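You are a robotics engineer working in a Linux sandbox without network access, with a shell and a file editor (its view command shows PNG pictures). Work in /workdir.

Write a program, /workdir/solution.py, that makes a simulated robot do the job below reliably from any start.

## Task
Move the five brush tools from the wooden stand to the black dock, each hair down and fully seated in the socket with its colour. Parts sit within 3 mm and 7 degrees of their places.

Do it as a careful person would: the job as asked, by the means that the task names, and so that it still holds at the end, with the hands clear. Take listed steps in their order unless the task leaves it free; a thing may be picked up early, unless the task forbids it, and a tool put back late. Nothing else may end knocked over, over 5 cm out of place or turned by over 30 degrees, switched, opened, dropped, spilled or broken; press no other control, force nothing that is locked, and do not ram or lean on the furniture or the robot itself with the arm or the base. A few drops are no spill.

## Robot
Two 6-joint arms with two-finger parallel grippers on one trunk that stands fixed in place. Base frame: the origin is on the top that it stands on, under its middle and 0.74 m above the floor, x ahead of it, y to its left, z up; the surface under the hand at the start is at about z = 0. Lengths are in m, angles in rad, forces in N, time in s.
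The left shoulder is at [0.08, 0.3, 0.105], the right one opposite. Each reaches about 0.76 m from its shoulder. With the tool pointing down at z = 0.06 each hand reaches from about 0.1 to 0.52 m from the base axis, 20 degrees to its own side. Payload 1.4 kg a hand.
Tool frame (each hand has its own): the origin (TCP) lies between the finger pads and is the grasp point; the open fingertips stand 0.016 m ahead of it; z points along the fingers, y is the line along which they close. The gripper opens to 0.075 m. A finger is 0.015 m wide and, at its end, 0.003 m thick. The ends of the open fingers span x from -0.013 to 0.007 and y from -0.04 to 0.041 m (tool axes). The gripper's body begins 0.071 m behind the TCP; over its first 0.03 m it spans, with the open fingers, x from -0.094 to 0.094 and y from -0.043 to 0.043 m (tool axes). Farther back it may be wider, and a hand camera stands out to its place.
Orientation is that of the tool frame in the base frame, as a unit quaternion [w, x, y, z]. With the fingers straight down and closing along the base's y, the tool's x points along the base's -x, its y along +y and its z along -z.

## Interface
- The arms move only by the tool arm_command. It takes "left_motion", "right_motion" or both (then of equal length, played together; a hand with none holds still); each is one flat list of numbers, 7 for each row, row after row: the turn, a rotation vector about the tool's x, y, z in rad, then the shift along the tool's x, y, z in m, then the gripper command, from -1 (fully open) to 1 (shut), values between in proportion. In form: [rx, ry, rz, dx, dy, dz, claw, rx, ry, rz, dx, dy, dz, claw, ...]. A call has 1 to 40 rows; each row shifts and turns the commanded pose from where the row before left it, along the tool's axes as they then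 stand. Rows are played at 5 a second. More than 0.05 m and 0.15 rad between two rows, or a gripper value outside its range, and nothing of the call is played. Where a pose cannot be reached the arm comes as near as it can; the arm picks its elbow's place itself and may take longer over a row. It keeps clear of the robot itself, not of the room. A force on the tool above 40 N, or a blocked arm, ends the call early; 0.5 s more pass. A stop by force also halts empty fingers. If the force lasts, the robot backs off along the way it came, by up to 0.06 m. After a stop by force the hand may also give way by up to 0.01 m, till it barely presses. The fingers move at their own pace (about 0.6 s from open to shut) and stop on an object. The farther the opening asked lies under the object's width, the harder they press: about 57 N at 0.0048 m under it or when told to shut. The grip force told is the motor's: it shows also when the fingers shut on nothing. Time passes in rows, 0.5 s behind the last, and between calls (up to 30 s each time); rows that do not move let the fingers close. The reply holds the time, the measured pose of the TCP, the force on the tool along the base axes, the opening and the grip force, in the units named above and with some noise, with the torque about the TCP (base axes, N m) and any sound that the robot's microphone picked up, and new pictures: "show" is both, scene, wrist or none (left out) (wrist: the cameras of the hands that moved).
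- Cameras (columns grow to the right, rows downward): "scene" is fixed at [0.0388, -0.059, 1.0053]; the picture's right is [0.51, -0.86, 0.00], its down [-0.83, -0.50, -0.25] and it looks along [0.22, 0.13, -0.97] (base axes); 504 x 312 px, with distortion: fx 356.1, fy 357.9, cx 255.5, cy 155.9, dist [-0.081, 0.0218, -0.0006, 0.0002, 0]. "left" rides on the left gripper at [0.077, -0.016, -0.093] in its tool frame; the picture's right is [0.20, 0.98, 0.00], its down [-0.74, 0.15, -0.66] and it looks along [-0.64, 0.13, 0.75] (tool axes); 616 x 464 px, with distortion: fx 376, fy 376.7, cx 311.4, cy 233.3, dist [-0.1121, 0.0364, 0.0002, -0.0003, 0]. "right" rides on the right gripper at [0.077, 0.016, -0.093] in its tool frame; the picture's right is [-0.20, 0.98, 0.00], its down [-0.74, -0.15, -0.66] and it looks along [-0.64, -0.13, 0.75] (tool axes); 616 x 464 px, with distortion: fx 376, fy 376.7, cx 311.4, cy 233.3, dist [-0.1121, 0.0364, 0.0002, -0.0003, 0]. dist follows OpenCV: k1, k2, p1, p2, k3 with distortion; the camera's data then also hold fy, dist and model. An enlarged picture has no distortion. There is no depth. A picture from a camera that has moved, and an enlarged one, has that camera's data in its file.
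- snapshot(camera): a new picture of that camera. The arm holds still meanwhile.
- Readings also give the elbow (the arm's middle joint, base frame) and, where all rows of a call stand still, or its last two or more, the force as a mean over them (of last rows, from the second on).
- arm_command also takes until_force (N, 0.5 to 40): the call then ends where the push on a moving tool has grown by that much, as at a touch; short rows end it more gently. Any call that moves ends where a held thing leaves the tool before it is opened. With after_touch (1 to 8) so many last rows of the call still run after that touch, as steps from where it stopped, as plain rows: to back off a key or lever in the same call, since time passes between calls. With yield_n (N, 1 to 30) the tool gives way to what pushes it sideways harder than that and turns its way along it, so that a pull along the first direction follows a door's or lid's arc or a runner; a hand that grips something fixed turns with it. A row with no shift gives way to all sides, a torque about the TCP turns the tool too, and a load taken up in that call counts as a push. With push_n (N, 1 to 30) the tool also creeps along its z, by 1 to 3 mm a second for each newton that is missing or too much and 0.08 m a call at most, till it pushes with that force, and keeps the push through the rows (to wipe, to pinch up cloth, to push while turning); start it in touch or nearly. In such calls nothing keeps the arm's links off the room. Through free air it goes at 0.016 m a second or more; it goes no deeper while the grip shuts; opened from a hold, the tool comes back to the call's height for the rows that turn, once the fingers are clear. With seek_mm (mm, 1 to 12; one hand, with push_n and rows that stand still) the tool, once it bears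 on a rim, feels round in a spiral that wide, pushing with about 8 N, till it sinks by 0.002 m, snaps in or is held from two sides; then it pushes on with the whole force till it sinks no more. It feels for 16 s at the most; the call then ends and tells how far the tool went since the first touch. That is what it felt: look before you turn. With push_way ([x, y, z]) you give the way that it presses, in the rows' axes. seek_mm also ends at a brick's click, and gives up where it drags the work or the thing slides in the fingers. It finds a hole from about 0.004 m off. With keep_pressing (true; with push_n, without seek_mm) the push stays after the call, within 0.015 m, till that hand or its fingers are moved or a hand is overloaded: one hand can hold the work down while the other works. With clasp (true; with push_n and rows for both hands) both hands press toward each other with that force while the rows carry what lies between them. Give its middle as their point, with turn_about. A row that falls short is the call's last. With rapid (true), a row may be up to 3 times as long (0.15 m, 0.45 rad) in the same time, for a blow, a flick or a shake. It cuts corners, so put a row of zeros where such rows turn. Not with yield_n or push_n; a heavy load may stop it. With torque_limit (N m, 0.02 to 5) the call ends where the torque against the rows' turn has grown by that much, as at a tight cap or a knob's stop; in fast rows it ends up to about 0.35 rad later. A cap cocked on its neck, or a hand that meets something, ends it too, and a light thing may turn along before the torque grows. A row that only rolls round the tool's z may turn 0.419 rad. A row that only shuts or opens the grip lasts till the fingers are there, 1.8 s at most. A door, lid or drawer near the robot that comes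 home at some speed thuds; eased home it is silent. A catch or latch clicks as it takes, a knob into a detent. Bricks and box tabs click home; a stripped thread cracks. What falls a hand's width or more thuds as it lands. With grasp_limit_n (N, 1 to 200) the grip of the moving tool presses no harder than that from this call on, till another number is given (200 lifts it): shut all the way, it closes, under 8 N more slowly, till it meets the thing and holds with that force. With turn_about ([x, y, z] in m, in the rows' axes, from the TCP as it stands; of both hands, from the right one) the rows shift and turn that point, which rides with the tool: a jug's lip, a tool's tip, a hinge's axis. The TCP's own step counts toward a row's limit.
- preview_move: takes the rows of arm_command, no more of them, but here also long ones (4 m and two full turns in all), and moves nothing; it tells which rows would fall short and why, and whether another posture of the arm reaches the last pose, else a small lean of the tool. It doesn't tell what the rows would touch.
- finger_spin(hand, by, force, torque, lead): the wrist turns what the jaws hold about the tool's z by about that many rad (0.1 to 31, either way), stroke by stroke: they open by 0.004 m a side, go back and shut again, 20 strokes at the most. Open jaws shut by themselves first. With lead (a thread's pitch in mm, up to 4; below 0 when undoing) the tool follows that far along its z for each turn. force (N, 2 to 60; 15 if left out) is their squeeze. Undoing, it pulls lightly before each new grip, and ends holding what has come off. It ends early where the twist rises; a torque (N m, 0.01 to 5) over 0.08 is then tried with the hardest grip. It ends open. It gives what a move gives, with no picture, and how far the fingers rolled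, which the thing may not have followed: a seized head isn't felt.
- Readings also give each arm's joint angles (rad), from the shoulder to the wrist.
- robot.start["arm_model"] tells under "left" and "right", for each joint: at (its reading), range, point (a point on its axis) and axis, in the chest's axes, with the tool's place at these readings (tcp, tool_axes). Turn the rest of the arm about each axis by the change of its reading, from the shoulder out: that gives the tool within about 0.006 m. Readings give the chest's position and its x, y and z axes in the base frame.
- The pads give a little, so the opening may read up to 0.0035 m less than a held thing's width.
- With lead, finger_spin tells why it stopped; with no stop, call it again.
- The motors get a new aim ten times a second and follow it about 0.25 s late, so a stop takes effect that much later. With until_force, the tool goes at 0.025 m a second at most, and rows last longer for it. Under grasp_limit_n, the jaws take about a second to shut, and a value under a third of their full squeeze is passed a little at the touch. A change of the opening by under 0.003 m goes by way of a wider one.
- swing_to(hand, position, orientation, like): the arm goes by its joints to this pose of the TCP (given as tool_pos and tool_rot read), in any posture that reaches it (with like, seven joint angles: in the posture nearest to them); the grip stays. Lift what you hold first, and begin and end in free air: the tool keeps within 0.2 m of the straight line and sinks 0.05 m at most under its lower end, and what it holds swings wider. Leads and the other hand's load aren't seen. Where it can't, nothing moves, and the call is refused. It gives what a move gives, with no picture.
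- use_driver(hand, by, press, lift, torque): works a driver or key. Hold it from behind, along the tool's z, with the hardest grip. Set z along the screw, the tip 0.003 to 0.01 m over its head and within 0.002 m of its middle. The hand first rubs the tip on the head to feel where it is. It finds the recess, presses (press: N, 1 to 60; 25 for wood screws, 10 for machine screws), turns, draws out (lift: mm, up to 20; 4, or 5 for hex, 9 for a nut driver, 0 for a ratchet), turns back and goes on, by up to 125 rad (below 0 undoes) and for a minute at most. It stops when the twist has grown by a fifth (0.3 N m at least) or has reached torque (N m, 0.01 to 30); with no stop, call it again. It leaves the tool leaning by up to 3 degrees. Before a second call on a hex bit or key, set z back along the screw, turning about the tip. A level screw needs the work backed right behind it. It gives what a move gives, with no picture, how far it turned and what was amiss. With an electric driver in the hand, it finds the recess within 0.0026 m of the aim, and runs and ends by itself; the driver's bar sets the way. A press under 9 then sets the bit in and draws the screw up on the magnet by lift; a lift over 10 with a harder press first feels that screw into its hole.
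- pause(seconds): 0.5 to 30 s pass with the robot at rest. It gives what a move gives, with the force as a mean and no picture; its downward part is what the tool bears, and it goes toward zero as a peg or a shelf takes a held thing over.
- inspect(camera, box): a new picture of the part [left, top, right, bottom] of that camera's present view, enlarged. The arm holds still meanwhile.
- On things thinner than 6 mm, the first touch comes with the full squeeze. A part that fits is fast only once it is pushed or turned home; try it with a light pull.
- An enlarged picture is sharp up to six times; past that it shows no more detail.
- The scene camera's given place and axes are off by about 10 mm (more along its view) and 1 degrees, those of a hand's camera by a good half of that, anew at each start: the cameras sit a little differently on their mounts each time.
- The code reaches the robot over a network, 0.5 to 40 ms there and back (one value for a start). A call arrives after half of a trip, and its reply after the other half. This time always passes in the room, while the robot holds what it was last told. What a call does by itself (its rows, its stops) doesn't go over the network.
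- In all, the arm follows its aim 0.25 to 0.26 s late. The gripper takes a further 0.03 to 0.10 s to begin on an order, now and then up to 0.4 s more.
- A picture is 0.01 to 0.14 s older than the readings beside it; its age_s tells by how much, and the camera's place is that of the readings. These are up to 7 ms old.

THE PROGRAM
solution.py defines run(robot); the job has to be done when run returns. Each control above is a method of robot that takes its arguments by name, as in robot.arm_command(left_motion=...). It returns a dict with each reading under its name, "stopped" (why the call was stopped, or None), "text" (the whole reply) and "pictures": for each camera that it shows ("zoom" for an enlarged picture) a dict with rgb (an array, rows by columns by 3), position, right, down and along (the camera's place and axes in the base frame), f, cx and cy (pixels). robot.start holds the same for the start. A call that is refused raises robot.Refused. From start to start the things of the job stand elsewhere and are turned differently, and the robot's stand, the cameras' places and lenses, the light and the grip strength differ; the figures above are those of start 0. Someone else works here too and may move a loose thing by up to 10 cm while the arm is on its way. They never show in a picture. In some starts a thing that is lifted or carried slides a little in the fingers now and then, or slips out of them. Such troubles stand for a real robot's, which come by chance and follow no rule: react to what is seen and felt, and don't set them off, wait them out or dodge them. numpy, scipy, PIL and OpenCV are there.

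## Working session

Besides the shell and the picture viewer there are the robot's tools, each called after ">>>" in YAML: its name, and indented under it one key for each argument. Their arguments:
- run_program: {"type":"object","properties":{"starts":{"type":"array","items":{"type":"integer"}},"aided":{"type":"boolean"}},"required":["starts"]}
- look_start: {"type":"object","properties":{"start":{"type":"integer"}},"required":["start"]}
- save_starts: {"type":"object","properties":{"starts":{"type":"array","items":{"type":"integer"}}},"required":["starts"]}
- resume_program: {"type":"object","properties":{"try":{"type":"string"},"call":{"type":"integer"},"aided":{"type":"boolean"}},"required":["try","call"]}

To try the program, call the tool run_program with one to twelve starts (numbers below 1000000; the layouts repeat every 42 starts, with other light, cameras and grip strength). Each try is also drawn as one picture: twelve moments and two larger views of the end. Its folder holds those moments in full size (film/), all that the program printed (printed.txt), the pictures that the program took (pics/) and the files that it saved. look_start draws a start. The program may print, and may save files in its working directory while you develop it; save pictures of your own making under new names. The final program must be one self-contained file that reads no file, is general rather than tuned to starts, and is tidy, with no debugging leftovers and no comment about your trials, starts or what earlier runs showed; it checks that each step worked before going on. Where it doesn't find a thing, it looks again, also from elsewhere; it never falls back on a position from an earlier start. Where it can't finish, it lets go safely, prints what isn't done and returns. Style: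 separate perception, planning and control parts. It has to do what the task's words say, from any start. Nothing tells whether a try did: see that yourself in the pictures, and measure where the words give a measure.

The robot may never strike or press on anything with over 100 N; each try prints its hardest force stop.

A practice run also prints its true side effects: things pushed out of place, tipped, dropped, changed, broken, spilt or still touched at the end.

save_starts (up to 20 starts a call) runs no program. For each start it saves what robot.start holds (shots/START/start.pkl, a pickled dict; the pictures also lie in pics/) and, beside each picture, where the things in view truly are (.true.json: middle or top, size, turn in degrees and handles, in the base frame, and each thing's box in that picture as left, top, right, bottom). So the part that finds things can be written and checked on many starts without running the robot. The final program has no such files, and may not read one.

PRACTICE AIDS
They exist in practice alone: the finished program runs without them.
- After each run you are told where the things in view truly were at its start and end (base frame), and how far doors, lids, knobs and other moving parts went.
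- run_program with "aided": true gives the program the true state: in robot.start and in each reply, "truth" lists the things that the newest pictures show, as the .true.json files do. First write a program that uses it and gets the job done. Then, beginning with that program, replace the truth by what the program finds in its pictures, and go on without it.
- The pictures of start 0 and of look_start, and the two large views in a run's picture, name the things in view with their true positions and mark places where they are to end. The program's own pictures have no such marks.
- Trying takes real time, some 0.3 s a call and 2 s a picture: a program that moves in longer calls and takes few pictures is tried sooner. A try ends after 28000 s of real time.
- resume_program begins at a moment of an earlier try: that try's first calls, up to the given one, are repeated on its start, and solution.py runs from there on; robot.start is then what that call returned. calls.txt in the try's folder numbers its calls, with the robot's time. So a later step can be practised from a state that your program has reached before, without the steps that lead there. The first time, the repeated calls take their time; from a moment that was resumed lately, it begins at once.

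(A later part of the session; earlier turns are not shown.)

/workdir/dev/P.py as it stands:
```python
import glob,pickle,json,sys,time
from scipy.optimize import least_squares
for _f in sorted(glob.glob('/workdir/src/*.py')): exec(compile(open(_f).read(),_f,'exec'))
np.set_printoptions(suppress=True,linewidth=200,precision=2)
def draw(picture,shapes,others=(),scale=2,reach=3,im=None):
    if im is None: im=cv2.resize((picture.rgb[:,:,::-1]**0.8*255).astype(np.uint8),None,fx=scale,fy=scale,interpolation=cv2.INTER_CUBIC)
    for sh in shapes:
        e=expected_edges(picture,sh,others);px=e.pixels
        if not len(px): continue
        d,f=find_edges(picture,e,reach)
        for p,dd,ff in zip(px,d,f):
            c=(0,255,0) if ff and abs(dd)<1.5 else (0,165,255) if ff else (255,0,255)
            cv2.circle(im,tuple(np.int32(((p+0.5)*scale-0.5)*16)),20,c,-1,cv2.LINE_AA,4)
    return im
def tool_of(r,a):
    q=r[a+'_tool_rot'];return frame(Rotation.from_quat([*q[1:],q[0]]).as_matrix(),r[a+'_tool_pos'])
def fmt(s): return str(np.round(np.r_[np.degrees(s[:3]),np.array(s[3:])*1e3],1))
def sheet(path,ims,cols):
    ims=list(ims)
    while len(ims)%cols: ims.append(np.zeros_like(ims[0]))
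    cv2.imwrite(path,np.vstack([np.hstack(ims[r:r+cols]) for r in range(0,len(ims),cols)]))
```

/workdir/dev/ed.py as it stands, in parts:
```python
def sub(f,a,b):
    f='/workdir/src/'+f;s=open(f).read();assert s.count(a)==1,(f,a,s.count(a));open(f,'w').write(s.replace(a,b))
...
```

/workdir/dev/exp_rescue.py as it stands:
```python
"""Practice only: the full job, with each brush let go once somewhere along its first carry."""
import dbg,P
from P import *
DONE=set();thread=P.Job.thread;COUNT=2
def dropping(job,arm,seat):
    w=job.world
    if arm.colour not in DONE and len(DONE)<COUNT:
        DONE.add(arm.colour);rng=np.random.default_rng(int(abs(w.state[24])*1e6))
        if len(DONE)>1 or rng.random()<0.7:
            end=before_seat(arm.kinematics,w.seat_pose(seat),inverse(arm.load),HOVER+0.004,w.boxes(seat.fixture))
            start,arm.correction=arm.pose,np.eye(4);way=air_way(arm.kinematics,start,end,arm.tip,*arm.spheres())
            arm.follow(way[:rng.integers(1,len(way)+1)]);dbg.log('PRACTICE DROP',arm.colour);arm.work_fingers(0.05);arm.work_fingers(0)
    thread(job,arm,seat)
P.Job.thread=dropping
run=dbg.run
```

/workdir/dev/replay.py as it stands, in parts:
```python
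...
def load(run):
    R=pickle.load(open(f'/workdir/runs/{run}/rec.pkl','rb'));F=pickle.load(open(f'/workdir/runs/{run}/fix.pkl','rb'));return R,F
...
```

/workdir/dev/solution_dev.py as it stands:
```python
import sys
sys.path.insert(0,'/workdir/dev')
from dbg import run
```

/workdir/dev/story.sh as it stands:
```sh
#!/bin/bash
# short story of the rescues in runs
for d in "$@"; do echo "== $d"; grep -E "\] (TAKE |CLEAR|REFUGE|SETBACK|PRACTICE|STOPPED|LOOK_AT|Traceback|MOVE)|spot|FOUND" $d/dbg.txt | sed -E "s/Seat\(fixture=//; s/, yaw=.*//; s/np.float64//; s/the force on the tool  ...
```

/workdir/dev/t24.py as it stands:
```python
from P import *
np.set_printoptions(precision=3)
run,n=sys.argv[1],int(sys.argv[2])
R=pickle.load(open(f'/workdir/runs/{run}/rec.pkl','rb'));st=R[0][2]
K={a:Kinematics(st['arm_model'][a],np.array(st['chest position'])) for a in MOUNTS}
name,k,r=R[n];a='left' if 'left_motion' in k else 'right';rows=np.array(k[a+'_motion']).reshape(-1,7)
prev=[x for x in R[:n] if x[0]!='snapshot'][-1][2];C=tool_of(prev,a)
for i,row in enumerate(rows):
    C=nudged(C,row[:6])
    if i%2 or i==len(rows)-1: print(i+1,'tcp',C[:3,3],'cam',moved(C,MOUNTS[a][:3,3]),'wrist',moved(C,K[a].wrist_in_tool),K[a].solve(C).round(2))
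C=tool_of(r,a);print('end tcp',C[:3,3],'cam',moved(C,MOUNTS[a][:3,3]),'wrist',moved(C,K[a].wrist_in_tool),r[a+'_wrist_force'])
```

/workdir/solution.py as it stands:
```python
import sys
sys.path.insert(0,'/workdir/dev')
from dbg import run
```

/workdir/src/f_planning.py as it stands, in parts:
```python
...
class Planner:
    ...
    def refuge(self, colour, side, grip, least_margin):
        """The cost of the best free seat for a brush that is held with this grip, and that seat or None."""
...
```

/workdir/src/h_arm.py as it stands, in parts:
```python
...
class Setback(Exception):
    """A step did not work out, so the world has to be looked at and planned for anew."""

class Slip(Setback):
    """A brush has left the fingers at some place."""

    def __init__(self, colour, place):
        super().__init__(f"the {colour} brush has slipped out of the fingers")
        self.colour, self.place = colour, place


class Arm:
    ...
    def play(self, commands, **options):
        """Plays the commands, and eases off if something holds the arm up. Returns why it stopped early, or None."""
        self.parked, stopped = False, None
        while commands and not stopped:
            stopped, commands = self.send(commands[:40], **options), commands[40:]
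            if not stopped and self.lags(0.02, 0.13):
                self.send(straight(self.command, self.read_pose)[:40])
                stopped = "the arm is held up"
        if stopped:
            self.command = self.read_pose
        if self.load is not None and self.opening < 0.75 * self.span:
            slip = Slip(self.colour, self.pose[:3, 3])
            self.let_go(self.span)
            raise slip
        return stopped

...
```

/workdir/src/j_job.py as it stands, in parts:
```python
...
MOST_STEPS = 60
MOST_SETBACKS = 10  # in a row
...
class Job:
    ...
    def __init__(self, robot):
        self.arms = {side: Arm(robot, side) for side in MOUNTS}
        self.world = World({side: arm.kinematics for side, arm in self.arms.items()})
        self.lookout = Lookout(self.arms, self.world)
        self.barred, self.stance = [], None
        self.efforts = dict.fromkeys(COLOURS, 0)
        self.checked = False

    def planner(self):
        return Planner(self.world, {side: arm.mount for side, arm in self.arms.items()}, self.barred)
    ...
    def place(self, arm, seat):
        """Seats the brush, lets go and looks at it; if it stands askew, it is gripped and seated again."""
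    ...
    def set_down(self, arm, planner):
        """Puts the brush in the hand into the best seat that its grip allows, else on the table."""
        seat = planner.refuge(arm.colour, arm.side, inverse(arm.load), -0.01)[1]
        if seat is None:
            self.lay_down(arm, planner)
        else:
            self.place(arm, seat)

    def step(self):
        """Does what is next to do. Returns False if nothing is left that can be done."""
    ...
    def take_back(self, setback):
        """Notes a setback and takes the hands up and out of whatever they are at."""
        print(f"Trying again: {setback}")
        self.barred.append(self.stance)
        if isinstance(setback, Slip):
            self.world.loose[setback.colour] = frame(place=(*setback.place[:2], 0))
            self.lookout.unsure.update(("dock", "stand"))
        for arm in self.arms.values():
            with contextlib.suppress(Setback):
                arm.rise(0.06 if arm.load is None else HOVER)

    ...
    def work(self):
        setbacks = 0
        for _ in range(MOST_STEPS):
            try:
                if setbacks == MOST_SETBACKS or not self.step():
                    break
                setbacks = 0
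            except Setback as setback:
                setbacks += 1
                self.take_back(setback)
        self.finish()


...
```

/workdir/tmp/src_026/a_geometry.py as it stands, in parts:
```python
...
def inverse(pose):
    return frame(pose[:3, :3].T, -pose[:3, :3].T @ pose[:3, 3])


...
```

```bash
cd /workdir/dev; export OMP_NUM_THREADS=1 OPENBLAS_NUM_THREADS=1; cat > /tmp/e3.py <<'E'
from ed import *
sub('h_arm.py','''class Slip(Setback):''','''class Bump(Setback):
    """A quick move was stopped, so the arm may have shifted something."""


class Slip(Setback):''')
sub('h_arm.py','''        if stopped:
            raise Setback(stopped)''','''        if stopped:
            raise (Setback if options else Bump)(stopped)''')
sub('j_job.py','''        self.checked = False

    def planner''','''        self.setbacks, self.checked = 0, False

    def planner''')
sub('j_job.py','''else on the table."""
        seat = planner.refuge(arm.colour, arm.side, inverse(arm.load), -0.01)[1]
        if seat is None:''','''else or after many setbacks on the table."""
        seat = planner.refuge(arm.colour, arm.side, inverse(arm.load), -0.01)[1]
        if seat is None or self.setbacks >= MOST_SETBACKS / 2:''')
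sub('j_job.py','''(*setback.place[:2], 0))
            self.lookout''','''(*setback.place[:2], 0))
        if isinstance(setback, (Slip, Bump)):
            self.lookout''')
sub('j_job.py','''        setbacks = 0
        for _ in range(MOST_STEPS):
            try:
                if setbacks == MOST_SETBACKS or not self.step():
                    break
                setbacks = 0
            except Setback as setback:
                setbacks += 1
''','''        for _ in range(MOST_STEPS):
            try:
                if self.setbacks == MOST_SETBACKS or not self.step():
                    break
                self.setbacks = 0
            except Setback as setback:
                self.setbacks += 1
''')
E
python - < /tmp/e3.py; cat waytest.py; (python plantest.py 0 21 > ../tmp/pl_a.txt & python plantest.py 21 42 > ../tmp/pl_b.txt; wait); diff <(cat ../tmp/pl_old_?.txt | sed 's/ [0-9]*s$//') <(cat ../tmp/pl_?.txt | sed 's/ [0-9]*s$//')
```

```text
"""Offline: all travels of the nominal job plus looks, checked for reach and clearance."""
from plantest import *
from multiprocessing import Pool
class Rob:
    start=s;Refused=KeyError
def one(i):
    w,d=world_of(i);arms={a:Arm(Rob,a) for a in MOUNTS};rng=np.random.default_rng(i);bad=[];stats=[]
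    at={a:park_pose(w.kinematics[a]) for a in MOUNTS}
    def go(a,end,load=None,tag=''):
        k=w.kinematics[a];mid,r=hand_spheres(MOUNTS[a],0.05);tip=FINGERTIPS if load is None else moved(load,(0,0,-BRUSH_DROP))
        if end is None: bad.append(tag+' none');return
        way=air_way(k,at[a],end,tip,mid,r);m=min(k.margin(p) for p in way)
        if m<-0.01: bad.append(tag+' reach %.2f'%m)
        else:
            cm=[k.pose_at(k.joints_for(p)) for p in [at[a]]+way];C=[c for p,q in zip(cm,cm[1:]) for c in by_joints(k,p,q)]
            S=np.array([moved(k.true_pose(k.solve(c)),mid) for c in C]);W=np.array([moved(c,k.wrist_in_tool) for c in C])
            pole=(np.hypot(S[...,0],S[...,1])-r).min();sh=np.hypot(S[:,0,0]-k.base[0],S[:,0,1]-k.base[1]).min()
            oth=(np.hypot(S[...,0]-k.base[0],S[...,1]+k.base[1])-r).min();sol=min((b.distance(S[2:-4])-r).min() for b in w.solids()) if len(S)>7 else 1
            leaf=(leaf_dist(d,S.reshape(-1,3))-np.tile(r,len(S))).min()
            stats.append((pole,sh,k.wrist_room(W[:,0],W[:,1]).min(),oth,sol,leaf,-len(C)))
            if pole<0.035 or sh<0.04 or leaf<0.0: bad.append(tag+' pole %.3f sh %.3f leaf %.3f'%(pole,sh,leaf))
        at[a]=end
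    def look(pts,c,tag):
        a='left' if pts[:,1].mean()>0 else 'right';p=next(itertools.islice(viewpoints(w.kinematics[a],arms[a].view(),pts,FINGERTIPS,()),c,None),None)
        o=OTHER[a];go(o,park_pose(w.kinematics[o]),tag='park')
        if p is not None: go(a,p,tag=tag)
    if 'random' in sys.argv:
        pl=Planner(w,MOUNTS,[]);ok=np.argwhere(np.isfinite(pl.costs[:10]))
        for si,gi in ok[rng.integers(len(ok),size=25)]:
            a,q,t=pl.grips[gi];g=grip_pose(q,t);k=w.kinematics[a];sp=w.seat_pose(pl.seats[si])
            if rng.random()<.4: go(a,park_pose(k),tag='park')
            held=rng.random()<.5
            go(a,before_seat(k,sp,g,HOVER+.004 if held else 0.06),inverse(g) if held else None,'%s s%d q%d t%d'%(a,si,q,np.degrees(t)));at[a]=over_seat(k,sp,g,HOVER,0.0)
        return i,True,0,np.min(stats,axis=0),bad
    for f in('stand','dock'): look(fixture_points(f,w.pose(f)),rng.integers(2),f)
    for _ in range(15):
        m=Planner(w,MOUNTS,[]).next_move()
        if m is None: break
        k=w.kinematics[m.side];o=OTHER[m.side];go(o,park_pose(w.kinematics[o]),tag='park');src=w.seat_pose(w.seats[m.colour])
        go(m.side,before_seat(k,src,m.grip,0.06),tag='pick');at[m.side]=over_seat(k,src,m.grip,HOVER,0.0);del w.seats[m.colour]
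        go(m.side,before_seat(k,w.seat_pose(m.target),m.grip,HOVER+0.004,w.boxes(m.target.fixture)),inverse(m.grip),'place');w.seats[m.colour]=m.target
        at[m.side]=over_seat(k,w.seat_pose(m.target),m.grip,0.03,0.0)
        if len(sys.argv)>3: look(*looks_around((*rng.normal((0.28,-0.05),(0.11,0.17)),0.02),0.04)[rng.integers(3)],'look')
    return i,all(map(w.is_home,COLOURS)),_,np.min(stats,axis=0),bad
if __name__=='__main__':
    np.set_printoptions(precision=3)
    R=Pool(2).map(one,range(int(sys.argv[1]),int(sys.argv[2])),1)
    for r in R:
        if r[4] or not r[1]: print(*r)
    print('moves',np.mean([r[2] for r in R]),'min',np.min([r[3] for r in R],axis=0))
```

```bash
cd /workdir/dev; export OMP_NUM_THREADS=1 OPENBLAS_NUM_THREADS=1; sed -i 's/way=air_way(k,at\[a\],end,tip,mid,r);/way=air_way(k,at[a],end,tip,mid,r)+[end];/' waytest.py; sed -i 's/arm.tip,\*arm.spheres())$/arm.tip,*arm.spheres())+[end]/' exp_rescue.py exp_drop.py; head -3 ../tmp/pl_a.txt; cat ../tmp/pl_?.txt | grep -c OK; cp solution_dev.py ../solution.py
```

```text
0 OK 6 yL20| rL20| bR30| wL20|>d2 wR20| gL20| leaf 0.128 11s
1 OK 5 yR20- rR20| gR20- wR20| bR20- leaf 0.135 13s
2 OK 6 yL30| wL20|>d0 gR25- wR20- rL20| bR35- leaf 0.122 12s
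42
```

>>> run_program:
  starts: [34,35,36,37,38,39,40,41,15,4]
  aided: true

```text
start 34: the program ran to its end; ended at 228 s after 120 calls; force stops 0; side effects: none; picture: runs/028_start34/film.png
truly, at the start (base frame, m): yellow brush tool middle [0.311, 0.112, 0.071], turned -35.0 degrees; blue brush tool middle [0.288, -0.016, 0.071], turned -120.0 degrees; red brush tool middle [0.336, 0.041, 0.071], turned 10.0 degrees; white brush tool middle [0.263, 0.055, 0.071], turned -90.0 degrees; green brush tool middle [0.361, -0.03, 0.071], turned -10.0 degrees; leaflet middle [0.607, -0.274, 0.133], turned -86.0 degrees; drying stand middle [0.306, 0.03, 0.041], turned -70.0 degrees
truly, at the end (base frame, m): yellow brush tool middle [0.325, -0.232, 0.071], turned -90.0 degrees; blue brush tool middle [0.325, -0.348, 0.071], turned 90.0 degrees; red brush tool middle [0.325, -0.174, 0.071], turned 90.0 degrees; white brush tool middle [0.325, -0.406, 0.071], turned 90.0 degrees; green brush tool middle [0.325, -0.29, 0.071], turned 91.0 degrees
All five brushes are seated in their sockets.
real 263 s setbacks 0

start 35: the program ran to its end; ended at 218 s after 123 calls; force stops 0; side effects: none; picture: runs/028_start35/film.png
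truly, at the start (base frame, m): yellow brush tool middle [0.39, 0.159, 0.071], turned -60.0 degrees; blue brush tool middle [0.317, 0.052, 0.071], turned -145.0 degrees; red brush tool middle [0.384, 0.084, 0.071], turned -15.0 degrees; white brush tool middle [0.323, 0.127, 0.071], turned -115.0 degrees; green brush tool middle [0.378, 0.009, 0.071], turned -35.0 degrees; drying stand middle [0.352, 0.087, 0.041], turned -95.0 degrees; leaflet middle [0.592, -0.066, 0.133], turned -106.0 degrees
truly, at the end (base frame, m): yellow brush tool middle [0.325, -0.232, 0.071], turned -90.0 degrees; blue brush tool middle [0.325, -0.348, 0.071], turned 90.0 degrees; red brush tool middle [0.325, -0.174, 0.071], turned -89.0 degrees; white brush tool middle [0.325, -0.406, 0.071], turned 90.0 degrees; green brush tool middle [0.325, -0.29, 0.071], turned -90.0 degrees; drying stand middle [0.352, 0.087, 0.041], turned -95.0 degrees
All five brushes are seated in their sockets.
real 266 s setbacks 0

start 36: the program ran to its end; ended at 238 s after 134 calls; force stops 0; side effects: none; picture: runs/028_start36/film.png
truly, at the start (base frame, m): yellow brush tool middle [0.246, 0.07, 0.071], turned -79.0 degrees; blue brush tool middle [0.141, -0.006, 0.071], turned -164.0 degrees; red brush tool middle [0.215, 0.002, 0.071], turned -34.0 degrees; white brush tool middle [0.172, 0.062, 0.071], turned -134.0 degrees; green brush tool middle [0.184, -0.067, 0.071], turned -54.0 degrees; leaflet middle [0.547, -0.227, 0.133], turned -85.0 degrees; drying stand middle [0.186, 0.015, 0.041], turned -114.0 degrees
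truly, at the end (base frame, m): yellow brush tool middle [0.275, -0.182, 0.071], turned -90.0 degrees; blue brush tool middle [0.275, -0.298, 0.071], turned 90.0 degrees; red brush tool middle [0.275, -0.124, 0.071], turned -90.0 degrees; white brush tool middle [0.275, -0.356, 0.071], turned 90.0 degrees; green brush tool middle [0.275, -0.24, 0.071], turned -90.0 degrees; leaflet middle [0.547, -0.227, 0.133], turned -85.0 degrees
All five brushes are seated in their sockets.
real 287 s setbacks 0

start 37: the program ran to its end; ended at 268 s after 162 calls; force stops 0; side effects: none; picture: runs/028_start37/film.png
truly, at the start (base frame, m): yellow brush tool middle [0.336, 0.282, 0.071], turned -83.0 degrees; blue brush tool middle [0.227, 0.213, 0.071], turned -168.0 degrees; red brush tool middle [0.301, 0.216, 0.071], turned -38.0 degrees; white brush tool middle [0.262, 0.279, 0.071], turned -138.0 degrees; green brush tool middle [0.265, 0.15, 0.071], turned -58.0 degrees; drying stand middle [0.272, 0.231, 0.041], turned -118.0 degrees; leaflet middle [0.57, -0.112, 0.133], turned -100.0 degrees
truly, at the end (base frame, m): yellow brush tool middle [0.275, -0.082, 0.071], turned -91.0 degrees; blue brush tool middle [0.275, -0.198, 0.071], turned 90.0 degrees; red brush tool middle [0.275, -0.024, 0.071], turned -90.0 degrees; white brush tool middle [0.275, -0.256, 0.071], turned 90.0 degrees; green brush tool middle [0.275, -0.14, 0.071], turned -91.0 degrees; drying stand middle [0.272, 0.231, 0.041], turned -118.0 degrees
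All five brushes are seated in their sockets.
real 312 s setbacks 0

start 38: the program ran to its end; ended at 400 s after 245 calls; force stops 0; side effects: none; picture: runs/028_start38/film.png
truly, at the start (base frame, m): yellow brush tool middle [0.425, 0.236, 0.071], turned -70.0 degrees; blue brush tool middle [0.334, 0.143, 0.071], turned -155.0 degrees; red brush tool middle [0.406, 0.163, 0.071], turned -25.0 degrees; white brush tool middle [0.353, 0.215, 0.071], turned -125.0 degrees; green brush tool middle [0.387, 0.09, 0.071], turned -45.0 degrees; drying stand middle [0.375, 0.171, 0.041], turned -105.0 degrees; leaflet middle [0.634, -0.164, 0.133], turned -107.0 degrees
truly, at the end (base frame, m): blue brush tool middle [0.325, -0.248, 0.071], turned -90.0 degrees; white brush tool middle [0.325, -0.306, 0.071], turned -90.0 degrees; green brush tool middle [0.325, -0.19, 0.071], turned -90.0 degrees; drying stand middle [0.375, 0.171, 0.041], turned -105.0 degrees
Trying again: stopped in row 3 (left hand): the force on the tool changed by as much as was asked; the commanded pose now lies on the row's line, as far along as the tool got
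Trying again: stopped in row 2 (left hand): the force on the tool changed by as much as was asked; the commanded pose now lies on the row's line, as far along as the tool got
Trying again: the arm cannot go that way
All five brushes are seated in their sockets.
real 457 s setbacks 3

start 39: the program ran to its end; ended at 253 s after 127 calls; force stops 0; side effects: none; picture: runs/028_start39/film.png
truly, at the start (base frame, m): yellow brush tool middle [0.288, 0.134, 0.071], turned -19.0 degrees; blue brush tool middle [0.303, 0.005, 0.071], turned -104.0 degrees; red brush tool middle [0.332, 0.073, 0.071], turned 26.0 degrees; white brush tool middle [0.259, 0.066, 0.071], turned -74.0 degrees; green brush tool middle [0.377, 0.013, 0.071], turned 6.0 degrees; leaflet middle [0.568, -0.097, 0.133], turned -90.0 degrees; drying stand middle [0.307, 0.054, 0.041], turned -54.0 degrees
truly, at the end (base frame, m): yellow brush tool middle [0.325, -0.232, 0.071], turned -90.0 degrees; blue brush tool middle [0.325, -0.348, 0.071], turned 90.0 degrees; red brush tool middle [0.325, -0.174, 0.071], turned 90.0 degrees; white brush tool middle [0.325, -0.406, 0.071], turned 90.0 degrees; green brush tool middle [0.325, -0.29, 0.071], turned -90.0 degrees; drying stand middle [0.307, 0.054, 0.041], turned -54.0 degrees
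Trying again: the dock is not where it was
All five brushes are seated in their sockets.
real 305 s setbacks 1

start 40: the program ran to its end; ended at 376 s after 185 calls; force stops 0; side effects: none; picture: runs/028_start40/film.png
truly, at the start (base frame, m): yellow brush tool middle [0.367, 0.222, 0.071], turned -54.0 degrees; blue brush tool middle [0.305, 0.108, 0.071], turned -139.0 degrees; red brush tool middle [0.368, 0.147, 0.071], turned -9.0 degrees; white brush tool middle [0.304, 0.183, 0.071], turned -109.0 degrees; green brush tool middle [0.369, 0.072, 0.071], turned -29.0 degrees; drying stand middle [0.336, 0.146, 0.041], turned -89.0 degrees; leaflet middle [0.635, -0.206, 0.133], turned -99.0 degrees
truly, at the end (base frame, m): yellow brush tool middle [0.325, -0.182, 0.071], turned -90.0 degrees; red brush tool middle [0.325, -0.124, 0.071], turned -90.0 degrees; white brush tool middle [0.325, -0.356, 0.071], turned 89.0 degrees; green brush tool middle [0.325, -0.24, 0.071], turned 91.0 degrees; drying stand middle [0.336, 0.146, 0.041], turned -89.0 degrees
Trying again: the green brush has slipped out of the fingers
Trying again: the blue brush has slipped out of the fingers
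All five brushes are seated in their sockets.
real 400 s setbacks 2

start 41: the program ran to its end; ended at 218 s after 121 calls; force stops 0; side effects: none; picture: runs/028_start41/film.png
truly, at the start (base frame, m): yellow brush tool middle [0.274, 0.163, 0.071], turned -81.0 degrees; blue brush tool middle [0.167, 0.089, 0.071], turned -166.0 degrees; red brush tool middle [0.241, 0.095, 0.071], turned -36.0 degrees; white brush tool middle [0.2, 0.157, 0.071], turned -136.0 degrees; green brush tool middle [0.209, 0.028, 0.071], turned -56.0 degrees; leaflet middle [0.574, -0.115, 0.133], turned -95.0 degrees; drying stand middle [0.212, 0.109, 0.041], turned -116.0 degrees
truly, at the end (base frame, m): yellow brush tool middle [0.325, -0.132, 0.071], turned -90.0 degrees; blue brush tool middle [0.325, -0.248, 0.071], turned 90.0 degrees; red brush tool middle [0.325, -0.074, 0.071], turned -90.0 degrees; white brush tool middle [0.325, -0.306, 0.071], turned 89.0 degrees; green brush tool middle [0.325, -0.19, 0.071], turned -90.0 degrees; drying stand middle [0.212, 0.109, 0.041], turned -116.0 degrees
All five brushes are seated in their sockets.
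real 275 s setbacks 0

start 15: the program ran to its end; ended at 296 s after 169 calls; force stops 0; side effects: none; picture: runs/028_start15/film.png
truly, at the start (base frame, m): yellow brush tool middle [0.236, 0.264, 0.071], turned -51.0 degrees; blue brush tool middle [0.18, 0.148, 0.071], turned -136.0 degrees; red brush tool middle [0.241, 0.189, 0.071], turned -6.0 degrees; white brush tool middle [0.175, 0.223, 0.071], turned -106.0 degrees; green brush tool middle [0.246, 0.115, 0.071], turned -26.0 degrees; drying stand middle [0.209, 0.187, 0.041], turned -86.0 degrees; leaflet middle [0.599, 0.021, 0.133], turned -95.0 degrees
truly, at the end (base frame, m): yellow brush tool middle [0.275, -0.082, 0.071], turned -90.0 degrees; blue brush tool middle [0.275, -0.198, 0.071], turned -90.0 degrees; red brush tool middle [0.275, -0.024, 0.071], turned -90.0 degrees; white brush tool middle [0.275, -0.256, 0.071], turned -90.0 degrees; green brush tool middle [0.275, -0.14, 0.071], turned -90.0 degrees; drying stand middle [0.209, 0.187, 0.041], turned -86.0 degrees
All five brushes are seated in their sockets.
real 321 s setbacks 0

start 4: the program ran to its end; ended at 233 s after 121 calls; force stops 0; side effects: none; picture: runs/028_start4/film.png
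truly, at the start (base frame, m): yellow brush tool middle [0.366, 0.325, 0.071], turned -88.0 degrees; blue brush tool middle [0.25, 0.266, 0.071], turned -173.0 degrees; red brush tool middle [0.324, 0.262, 0.071], turned -43.0 degrees; white brush tool middle [0.292, 0.329, 0.071], turned -143.0 degrees; green brush tool middle [0.283, 0.2, 0.071], turned -63.0 degrees; drying stand middle [0.298, 0.28, 0.041], turned -123.0 degrees; leaflet middle [0.574, 0.076, 0.133], turned -95.0 degrees
truly, at the end (base frame, m): yellow brush tool middle [0.275, -0.032, 0.071], turned -90.0 degrees; blue brush tool middle [0.275, -0.148, 0.071], turned 90.0 degrees; red brush tool middle [0.275, 0.026, 0.071], turned -90.0 degrees; white brush tool middle [0.275, -0.206, 0.071], turned 90.0 degrees; green brush tool middle [0.275, -0.09, 0.071], turned -90.0 degrees; drying stand middle [0.298, 0.28, 0.041], turned -123.0 degrees
All five brushes are seated in their sockets.
real 259 s setbacks 0
```

```bash
cd /workdir; dev/story.sh runs/028_start38 runs/028_start39 runs/028_start40; grep -B12 -A3 "SETBACK" runs/028_start38/dbg.txt | cut -c1-190 | head -80
```

```text
== runs/028_start38
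(4 looks) 10 MOVE (yellow, left, 0, 30, dock, 1) | 33 MOVE (green, right, 1, 30, dock, 2) | 61 MOVE (blue, right, 0, 35, dock, 3) | 80 STOPPED row 5 (right hand): force | 90 MOVE (white, left, 0, 20, dock, 0) | 108 STOPPED row 3 (left hand): force | 109 REFUGE (1.00, stand, index=0 | 121 MOVE (white, left, 1, 25, dock, 0) | 135 STOPPED row 2 (left hand): force | 136 REFUGE (1.00, stand, index=0 | 152 MOVE (red, right, 1, 45, dock, 0) | 171 STOPPED row 5 (right hand): force | 181 MOVE (white, left, 0, 20, stand, 2) | 185 SETBACK in follow : the arm cannot go that way | (2 looks) 190 MOVE (white, left, 1, 20, stand, 2) | 216 MOVE (white, right, 1, 30, dock, 4) | 242 MOVE None | (1 looks) 244 MOVE None | 
== runs/028_start39
(5 looks) 13 MOVE (yellow, right, 1, 25, dock, 1) | 34 MOVE (red, right, 0, 25, dock, 0) | 54 MOVE (green, right, 1, 20, dock, 2) | 74 MOVE (blue, right, 0, 20, dock, 3) | 97 MOVE (white, right, 0, 20, dock, 4) | 119 SETBACK in sight : the dock is not where it was | (2 looks) 124 MOVE None | (1 looks) 126 MOVE None | 
== runs/028_start40
(4 looks) 10 MOVE (yellow, left, 0, 40, dock, 1) | 32 MOVE (white, right, 0, 35, dock, 4) | 52 STOPPED row 5 (right hand): force | 58 STOPPED row 5 (right hand): force | 67 MOVE (green, right, 1, 25, dock, 2) | 79 STOPPED row 12 (right hand): the held thing left the tool | (8 looks) 99 FOUND True ([0.229, -0.2, 0.014],  | 99 TAKE right (deep, 70, w 0.036 cost 0.16) | 110 REFUGE (1.35, dock, index=2 | 127 MOVE (red, left, 0, 30, dock, 0) | 149 MOVE (blue, right, 1, 50, dock, 3) | 165 STOPPED row 4 (right hand): the held thing left the tool | (5 looks) 181 MOVE None | (1 looks) 184 MOVE None | 
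[102 169] PLACE
[102 169] THREAD
[103 175]     play l 26 z 0.1846 lag [-0.2 -0.2  0.3 -4.1 -1.1  0.4] [-1.7, 2.8, -1.3] 0.0272 
[103 175] SIGHT dock
[104 175]   held [-0.2  0.4  0.   0.2  0.3  0.2] lean 0.5 [([0.322, -0.019, 0.152], 1)]
[104 175]   fixture 0.86 85 [-0.2 -0.1 -0.1  0.5 -1.2  0.1]
[105 176]     play l 2 z 0.1778 lag [ 0.  -0.5  0.3 -3.9 -4.5  0.4] [-1.6, 1.6, -2.1] 0.0272 
[106 177]     play l 1 z 0.1788 lag [ 0.  -0.4  0.4 -4.5 -3.1  1.5] [-1.9, 1.6, -2.0] 0.0272 
[107 178]     play l 1 z 0.1782 lag [ 0.1 -0.3  0.4 -4.6 -2.3  1.8] [-0.4, 0.4, 0.9] 0.0272 
[107 178]   settled [-0.8  0.9  0.6] 0.1
[108 180] STOPPED stopped in row 3 (left hand): the force on the tool changed by as much as was asked; the commanded pose now lies on the row's line, as far along as the tool got
[108 180]     play l 4 z 0.1656 lag [0. 0. 0. 0. 0. 0.] [-1.2, 1.7, -1.5] 0.0272 {'until_force': 15.0}
[108 180] SETBACK in follow : stopped in row 3 (left hand): the force on the tool changed by as much as was asked; the commanded pose now lies on the row's line, as far along as the tool got
[108 180] TAKE_BACK
[109 181]     play l 2 z 0.1809 lag [-0.3 -0.4  0.3  0.3 -4.1  0.5] [-2.0, 2.9, -1.3] 0.0272 
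[109 181] SET_DOWN
--
[130 215]     play l 7 z 0.1782 lag [-0.2  0.3  0.2  0.5 -1.5 -0.1] [-1.6, 0.6, -1.3] 0.035 
[130 215] PLACE
[130 215] THREAD
[131 218]     play l 14 z 0.1817 lag [-0.2  0.3  0.1  0.7 -1.2 -0.7] [0.3, -0.6, 0.7] 0.035 
[131 218] SIGHT dock
[132 218]   held [  0.4 -10.    0.5   6.4  -0.1   6.1] lean 10.2 [([0.271, -0.075, 0.141], 9)]
[132 218]   fixture 0.90 231 [ 0.2 -0.1  0.4 -1.4  3.1  0.3]
[133 220]     play l 2 z 0.1809 lag [-0.1  0.1  0.4 -0.  -1.7 -1.6] [-2.4, 2.0, -1.5] 0.035 
[134 221]     play l 1 z 0.1809 lag [-0.4  0.4  0.5 -0.7 -1.8 -2.8] [2.3, -2.4, 2.0] 0.035 
[134 221]   settled [-1.2 -0.  -1.7] 0.5
[135 222] STOPPED stopped in row 2 (left hand): the force on the tool changed by as much as was asked; the commanded pose now lies on the row's line, as far along as the tool got
[135 222]     play l 4 z 0.1760 lag [0. 0. 0. 0. 0. 0.] [0.8, -1.7, 5.1] 0.035 {'until_force': 15.0}
[135 222] SETBACK in follow : stopped in row 2 (left hand): the force on the tool changed by as much as was asked; the commanded pose now lies on the row's line, as far along as the tool got
[135 222] TAKE_BACK
[136 223]     play l 2 z 0.1850 lag [-0.3  0.2 -0.1  1.8 -2.3 -0.9] [-1.3, 1.8, -1.6] 0.035 
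[136 223] SET_DOWN
--
[180 287] SIGHT dock
[181 287]   fixture 0.73 275 [ 0.   0.  -0.1 -0.6 -0.3 -0.3]
[181 287]   block red 0.94 69 [-1.5  0.3  0.9  0.3  0.1  0.1]
[181 287] MOVE ('white', 'left', 0, 20, 'stand', 2)
[182 294]     play r 14 z 0.2485 lag [ 0.7  0.8  0.1 -1.6  1.2 -1.7] [-0.3, 0.5, -1.7] 0.0473 
[182 294] PICK white
[183 297]     play l 12 z 0.1636 lag [-0.6 -0.2  0.5 -0.8 -1.9 -0.3] [-0.2, 1.1, -0.9] 0.0401 
[183 297] SIGHT_BLOCK white
[183 297] SIGHT stand
[184 297]   fixture 1.00 151 [ 0.1  0.   0.3 -1.6 -0.4 -0.3]
[184 297]   block white 1.00 44 [-0.   0.   0.6  0.3  0.   0. ]
[185 298]     play l 2 z 0.1636 lag [0. 0. 0. 0. 0. 0.] [-1.4, 1.4, -1.6] 0.0401 
[185 298] SETBACK in follow : the arm cannot go that way
[185 298] TAKE_BACK
[185 298] SURVEY stand
[185 298] LOOK_AT left 0
```

View /workdir/runs/028_start38/film.png

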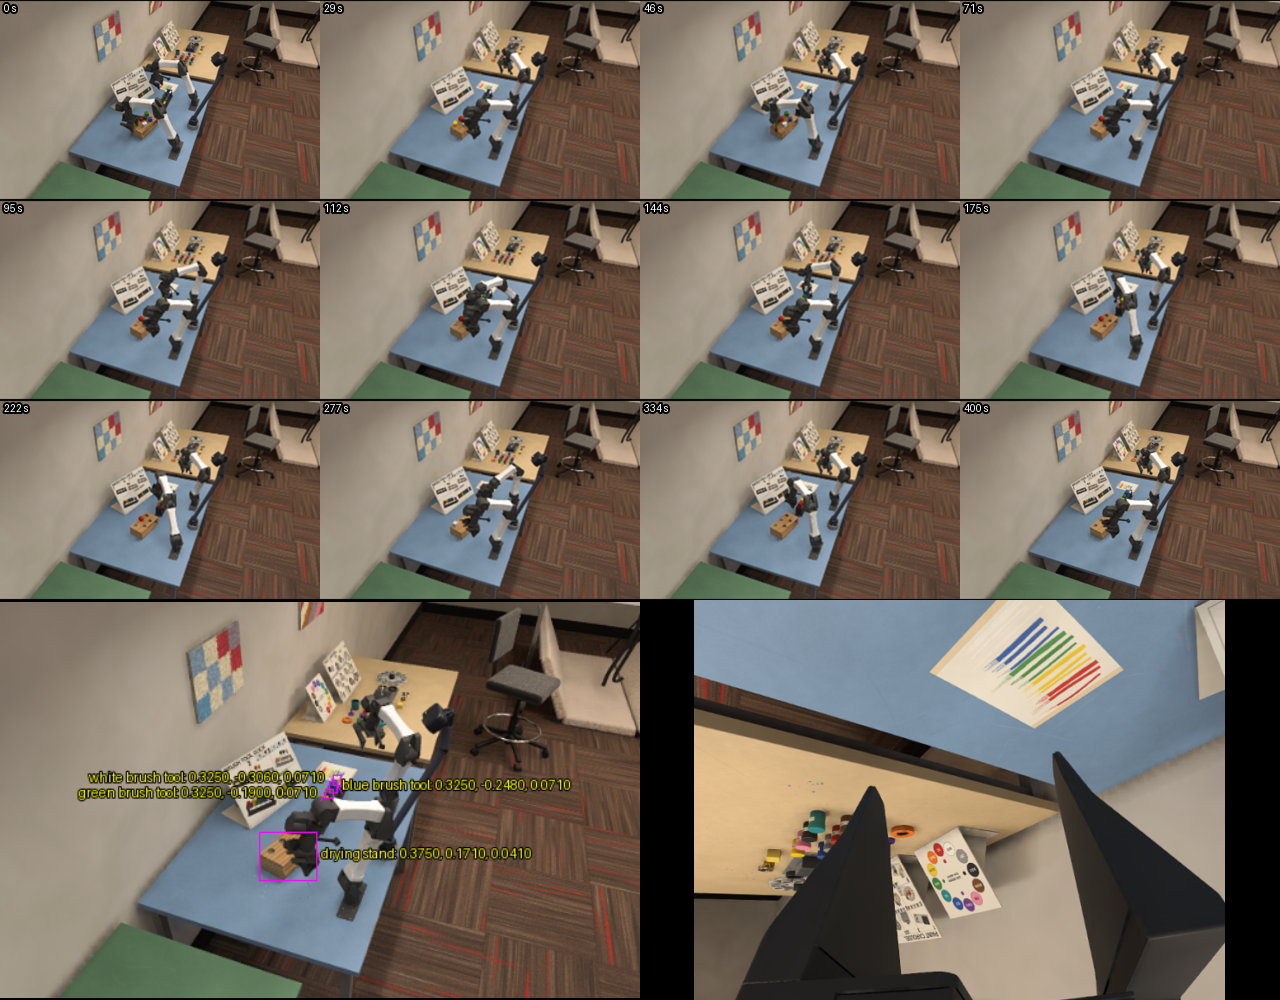

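```bash
cd /workdir/dev; export OMP_NUM_THREADS=1 OPENBLAS_NUM_THREADS=1; cat > t30.py <<'E'
from P import *
np.set_printoptions(precision=3)
R=pickle.load(open(f'/workdir/runs/{sys.argv[1]}/rec.pkl','rb'))
for n in map(int,sys.argv[2:]):
    name,k,r=R[n];print(n,name,[(x['name'][:6],x['centre'],x['tilt'],x['yaw']) for x in r.get('truth',[])],[(a,r[a+'_wrist_force'],r[a+'_tool_pos']) for a in MOUNTS if a+'_tool_pos' in r],[l for l in r['text'].split('\n') if 'reach' in l])
E
python t30.py 028_start38 104 108 132 135 185 244; python t30.py 028_start40 184; python t24.py 028_start38 185;  cd ../runs/028_start38; python -c "
import cv2,numpy as np
cv2.imwrite('/workdir/tmp/v.jpg',np.hstack([cv2.imread(f) for f in('o104.jpg','o132.jpg')]))"
```

```text
104 snapshot [('yellow', [0.325, -0.132, 0.071], 0, -90.0), ('blue b', [0.325, -0.248, 0.071], 0, -90.0), ('red br', [0.406, 0.163, 0.071], 0, -25.0), ('white ', [0.322, -0.019, 0.152], 1, 90.0), ('green ', [0.325, -0.19, 0.071], 0, -90.0), ('drying', [0.375, 0.171, 0.041], 0, -105.0), ('leafle', [0.634, -0.164, 0.133], 0, -107.0)] [] []
108 arm_command [('yellow', [0.325, -0.132, 0.071], 0, -90.0), ('blue b', [0.325, -0.248, 0.071], 0, -90.0), ('red br', [0.406, 0.163, 0.071], 0, -25.0), ('white ', [0.321, -0.075, 0.133], 1, 90.0), ('green ', [0.325, -0.19, 0.071], 0, -90.0), ('drying', [0.375, 0.171, 0.041], 0, -105.0), ('leafle', [0.634, -0.164, 0.133], 0, -107.0)] [('left', [-1.2, 1.7, -1.5], [0.3161, -0.0794, 0.1731]), ('right', [-0.2, -0.1, -2.0], [0.2071, -0.4276, 0.2535])] []
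132 snapshot [('yellow', [0.325, -0.132, 0.071], 0, -90.0), ('blue b', [0.325, -0.248, 0.071], 0, -90.0), ('red br', [0.406, 0.163, 0.071], 0, -25.0), ('white ', [0.271, -0.075, 0.141], 9, -90.0), ('green ', [0.325, -0.19, 0.071], 0, -90.0), ('drying', [0.375, 0.171, 0.041], 0, -105.0), ('leafle', [0.634, -0.164, 0.133], 0, -107.0)] [] []
135 arm_command [('yellow', [0.325, -0.132, 0.071], 0, -90.0), ('blue b', [0.325, -0.248, 0.071], 0, -90.0), ('red br', [0.406, 0.163, 0.071], 0, -25.0), ('white ', [0.325, -0.07, 0.133], 7, -90.0), ('green ', [0.325, -0.19, 0.071], 0, -90.0), ('drying', [0.375, 0.171, 0.041], 0, -105.0), ('leafle', [0.634, -0.164, 0.133], 0, -107.0)] [('left', [0.8, -1.7, 5.1], [0.3211, -0.0715, 0.1832]), ('right', [0.5, 0.0, -1.1], [0.2074, -0.4275, 0.2537])] []
185 arm_command [('yellow', [0.325, -0.132, 0.071], 0, -90.0), ('blue b', [0.325, -0.248, 0.071], 0, -90.0), ('red br', [0.325, -0.074, 0.071], 0, -89.0), ('white ', [0.425, 0.237, 0.071], 0, -104.0), ('green ', [0.325, -0.19, 0.071], 0, -90.0), ('drying', [0.375, 0.171, 0.041], 0, -105.0), ('leafle', [0.634, -0.164, 0.133], 0, -107.0)] [('left', [-1.4, 1.4, -1.6], [0.422, 0.2273, 0.1646]), ('right', [-1.6, -0.5, -0.7], [0.2036, -0.4265, 0.2517])] ['left hand out of reach, approached as far as the arm can: row 2 (row 2: joint 4 at its end (1 is at the shoulder); short by 0.009 m and 0.017 rad)']
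244 snapshot [('yellow', [0.325, -0.132, 0.071], 0, -90.0), ('blue b', [0.325, -0.248, 0.071], 0, -90.0), ('red br', [0.325, -0.074, 0.071], 0, -89.0), ('white ', [0.325, -0.306, 0.071], 0, -90.0), ('green ', [0.325, -0.19, 0.071], 0, -90.0), ('drying', [0.375, 0.171, 0.041], 0, -105.0), ('leafle', [0.634, -0.164, 0.133], 0, -107.0)] [] []
184 snapshot [('yellow', [0.325, -0.182, 0.071], 0, -90.0), ('blue b', [0.325, -0.298, 0.071], 0, 90.0), ('red br', [0.325, -0.124, 0.071], 0, -90.0), ('white ', [0.325, -0.356, 0.071], 0, 89.0), ('green ', [0.325, -0.24, 0.071], 0, 91.0), ('drying', [0.336, 0.146, 0.041], 0, -89.0), ('leafle', [0.635, -0.206, 0.133], 0, -99.0)] [] []
2 tcp [0.426 0.236 0.165] cam [0.418 0.131 0.227] wrist [0.419 0.222 0.336] [0.21 0.39 1.18 1.55 1.91 1.56]
end tcp [0.422 0.227 0.165] cam [0.413 0.122 0.227] wrist [0.412 0.215 0.336] [-1.4, 1.4, -1.6]
```

View /workdir/tmp/v.jpg

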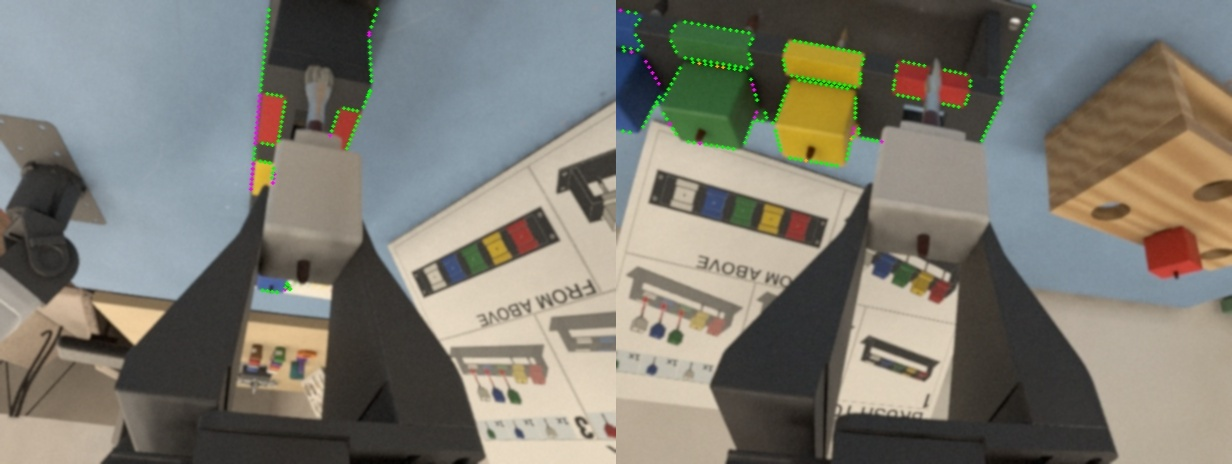

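```bash
cd /workdir; grep -E "^\[11[5-9] " runs/028_start39/dbg.txt | cut -c1-170; for d in runs/0{09,1[0-5],2[0-8]}_*; do [ -f $d/dbg.txt ] && awk -v d=$d '/\] [A-Z_]+( |$)/{if($3=="THREAD"||$3=="PUSH_HOME"||$3=="PICK"||$3=="GATHER"||$3=="LAY_DOWN"||$3=="SURVEY"){ph=$3;if(ph=="THREAD")n++}} /SETBACK in follow : stopped/{if(ph=="THREAD")f++} END{if(f)print d,f,n; print n >> "/tmp/nn"}' $d/dbg.txt; done 2>/dev/null; awk '{s+=$1}END{print s}' /tmp/nn; rm /tmp/nn
```

```text
[115 211]     play r 5 z 0.1028 lag [ 0.1 -0.   0.3  1.  -0.5  0.9] [1.5, -0.3, 4.8] 0.0272 {'until_force': 15.0}
[116 212]     play r 1 z 0.1030 lag [ 0.1  0.2 -0.1  0.1 -0.7  0.2] [-1.3, 1.2, -0.7] 0.0272 
[117 213]     play r 3 z 0.1031 lag [-0.   0.  -0.2  0.3  0.2  0.3] [0.8, 0.5, 0.0] 0.0391 
[118 215]     play r 4 z 0.1333 lag [ 0.   0.   0.   1.6 -0.4 -0.7] [-2.4, 0.2, -1.4] 0.0391 
[118 215] SIGHT_BLOCK white
[118 215] SIGHT dock
[119 215]   fixture 0.52 109 [ 0.1 -0.   0.2 -0.6 -0.5  0.2]
[119 215] SETBACK in sight : the dock is not where it was
[119 215] TAKE_BACK
runs/014_start4 1 14
runs/026_start30 2 10
runs/028_start38 2 10
184
```

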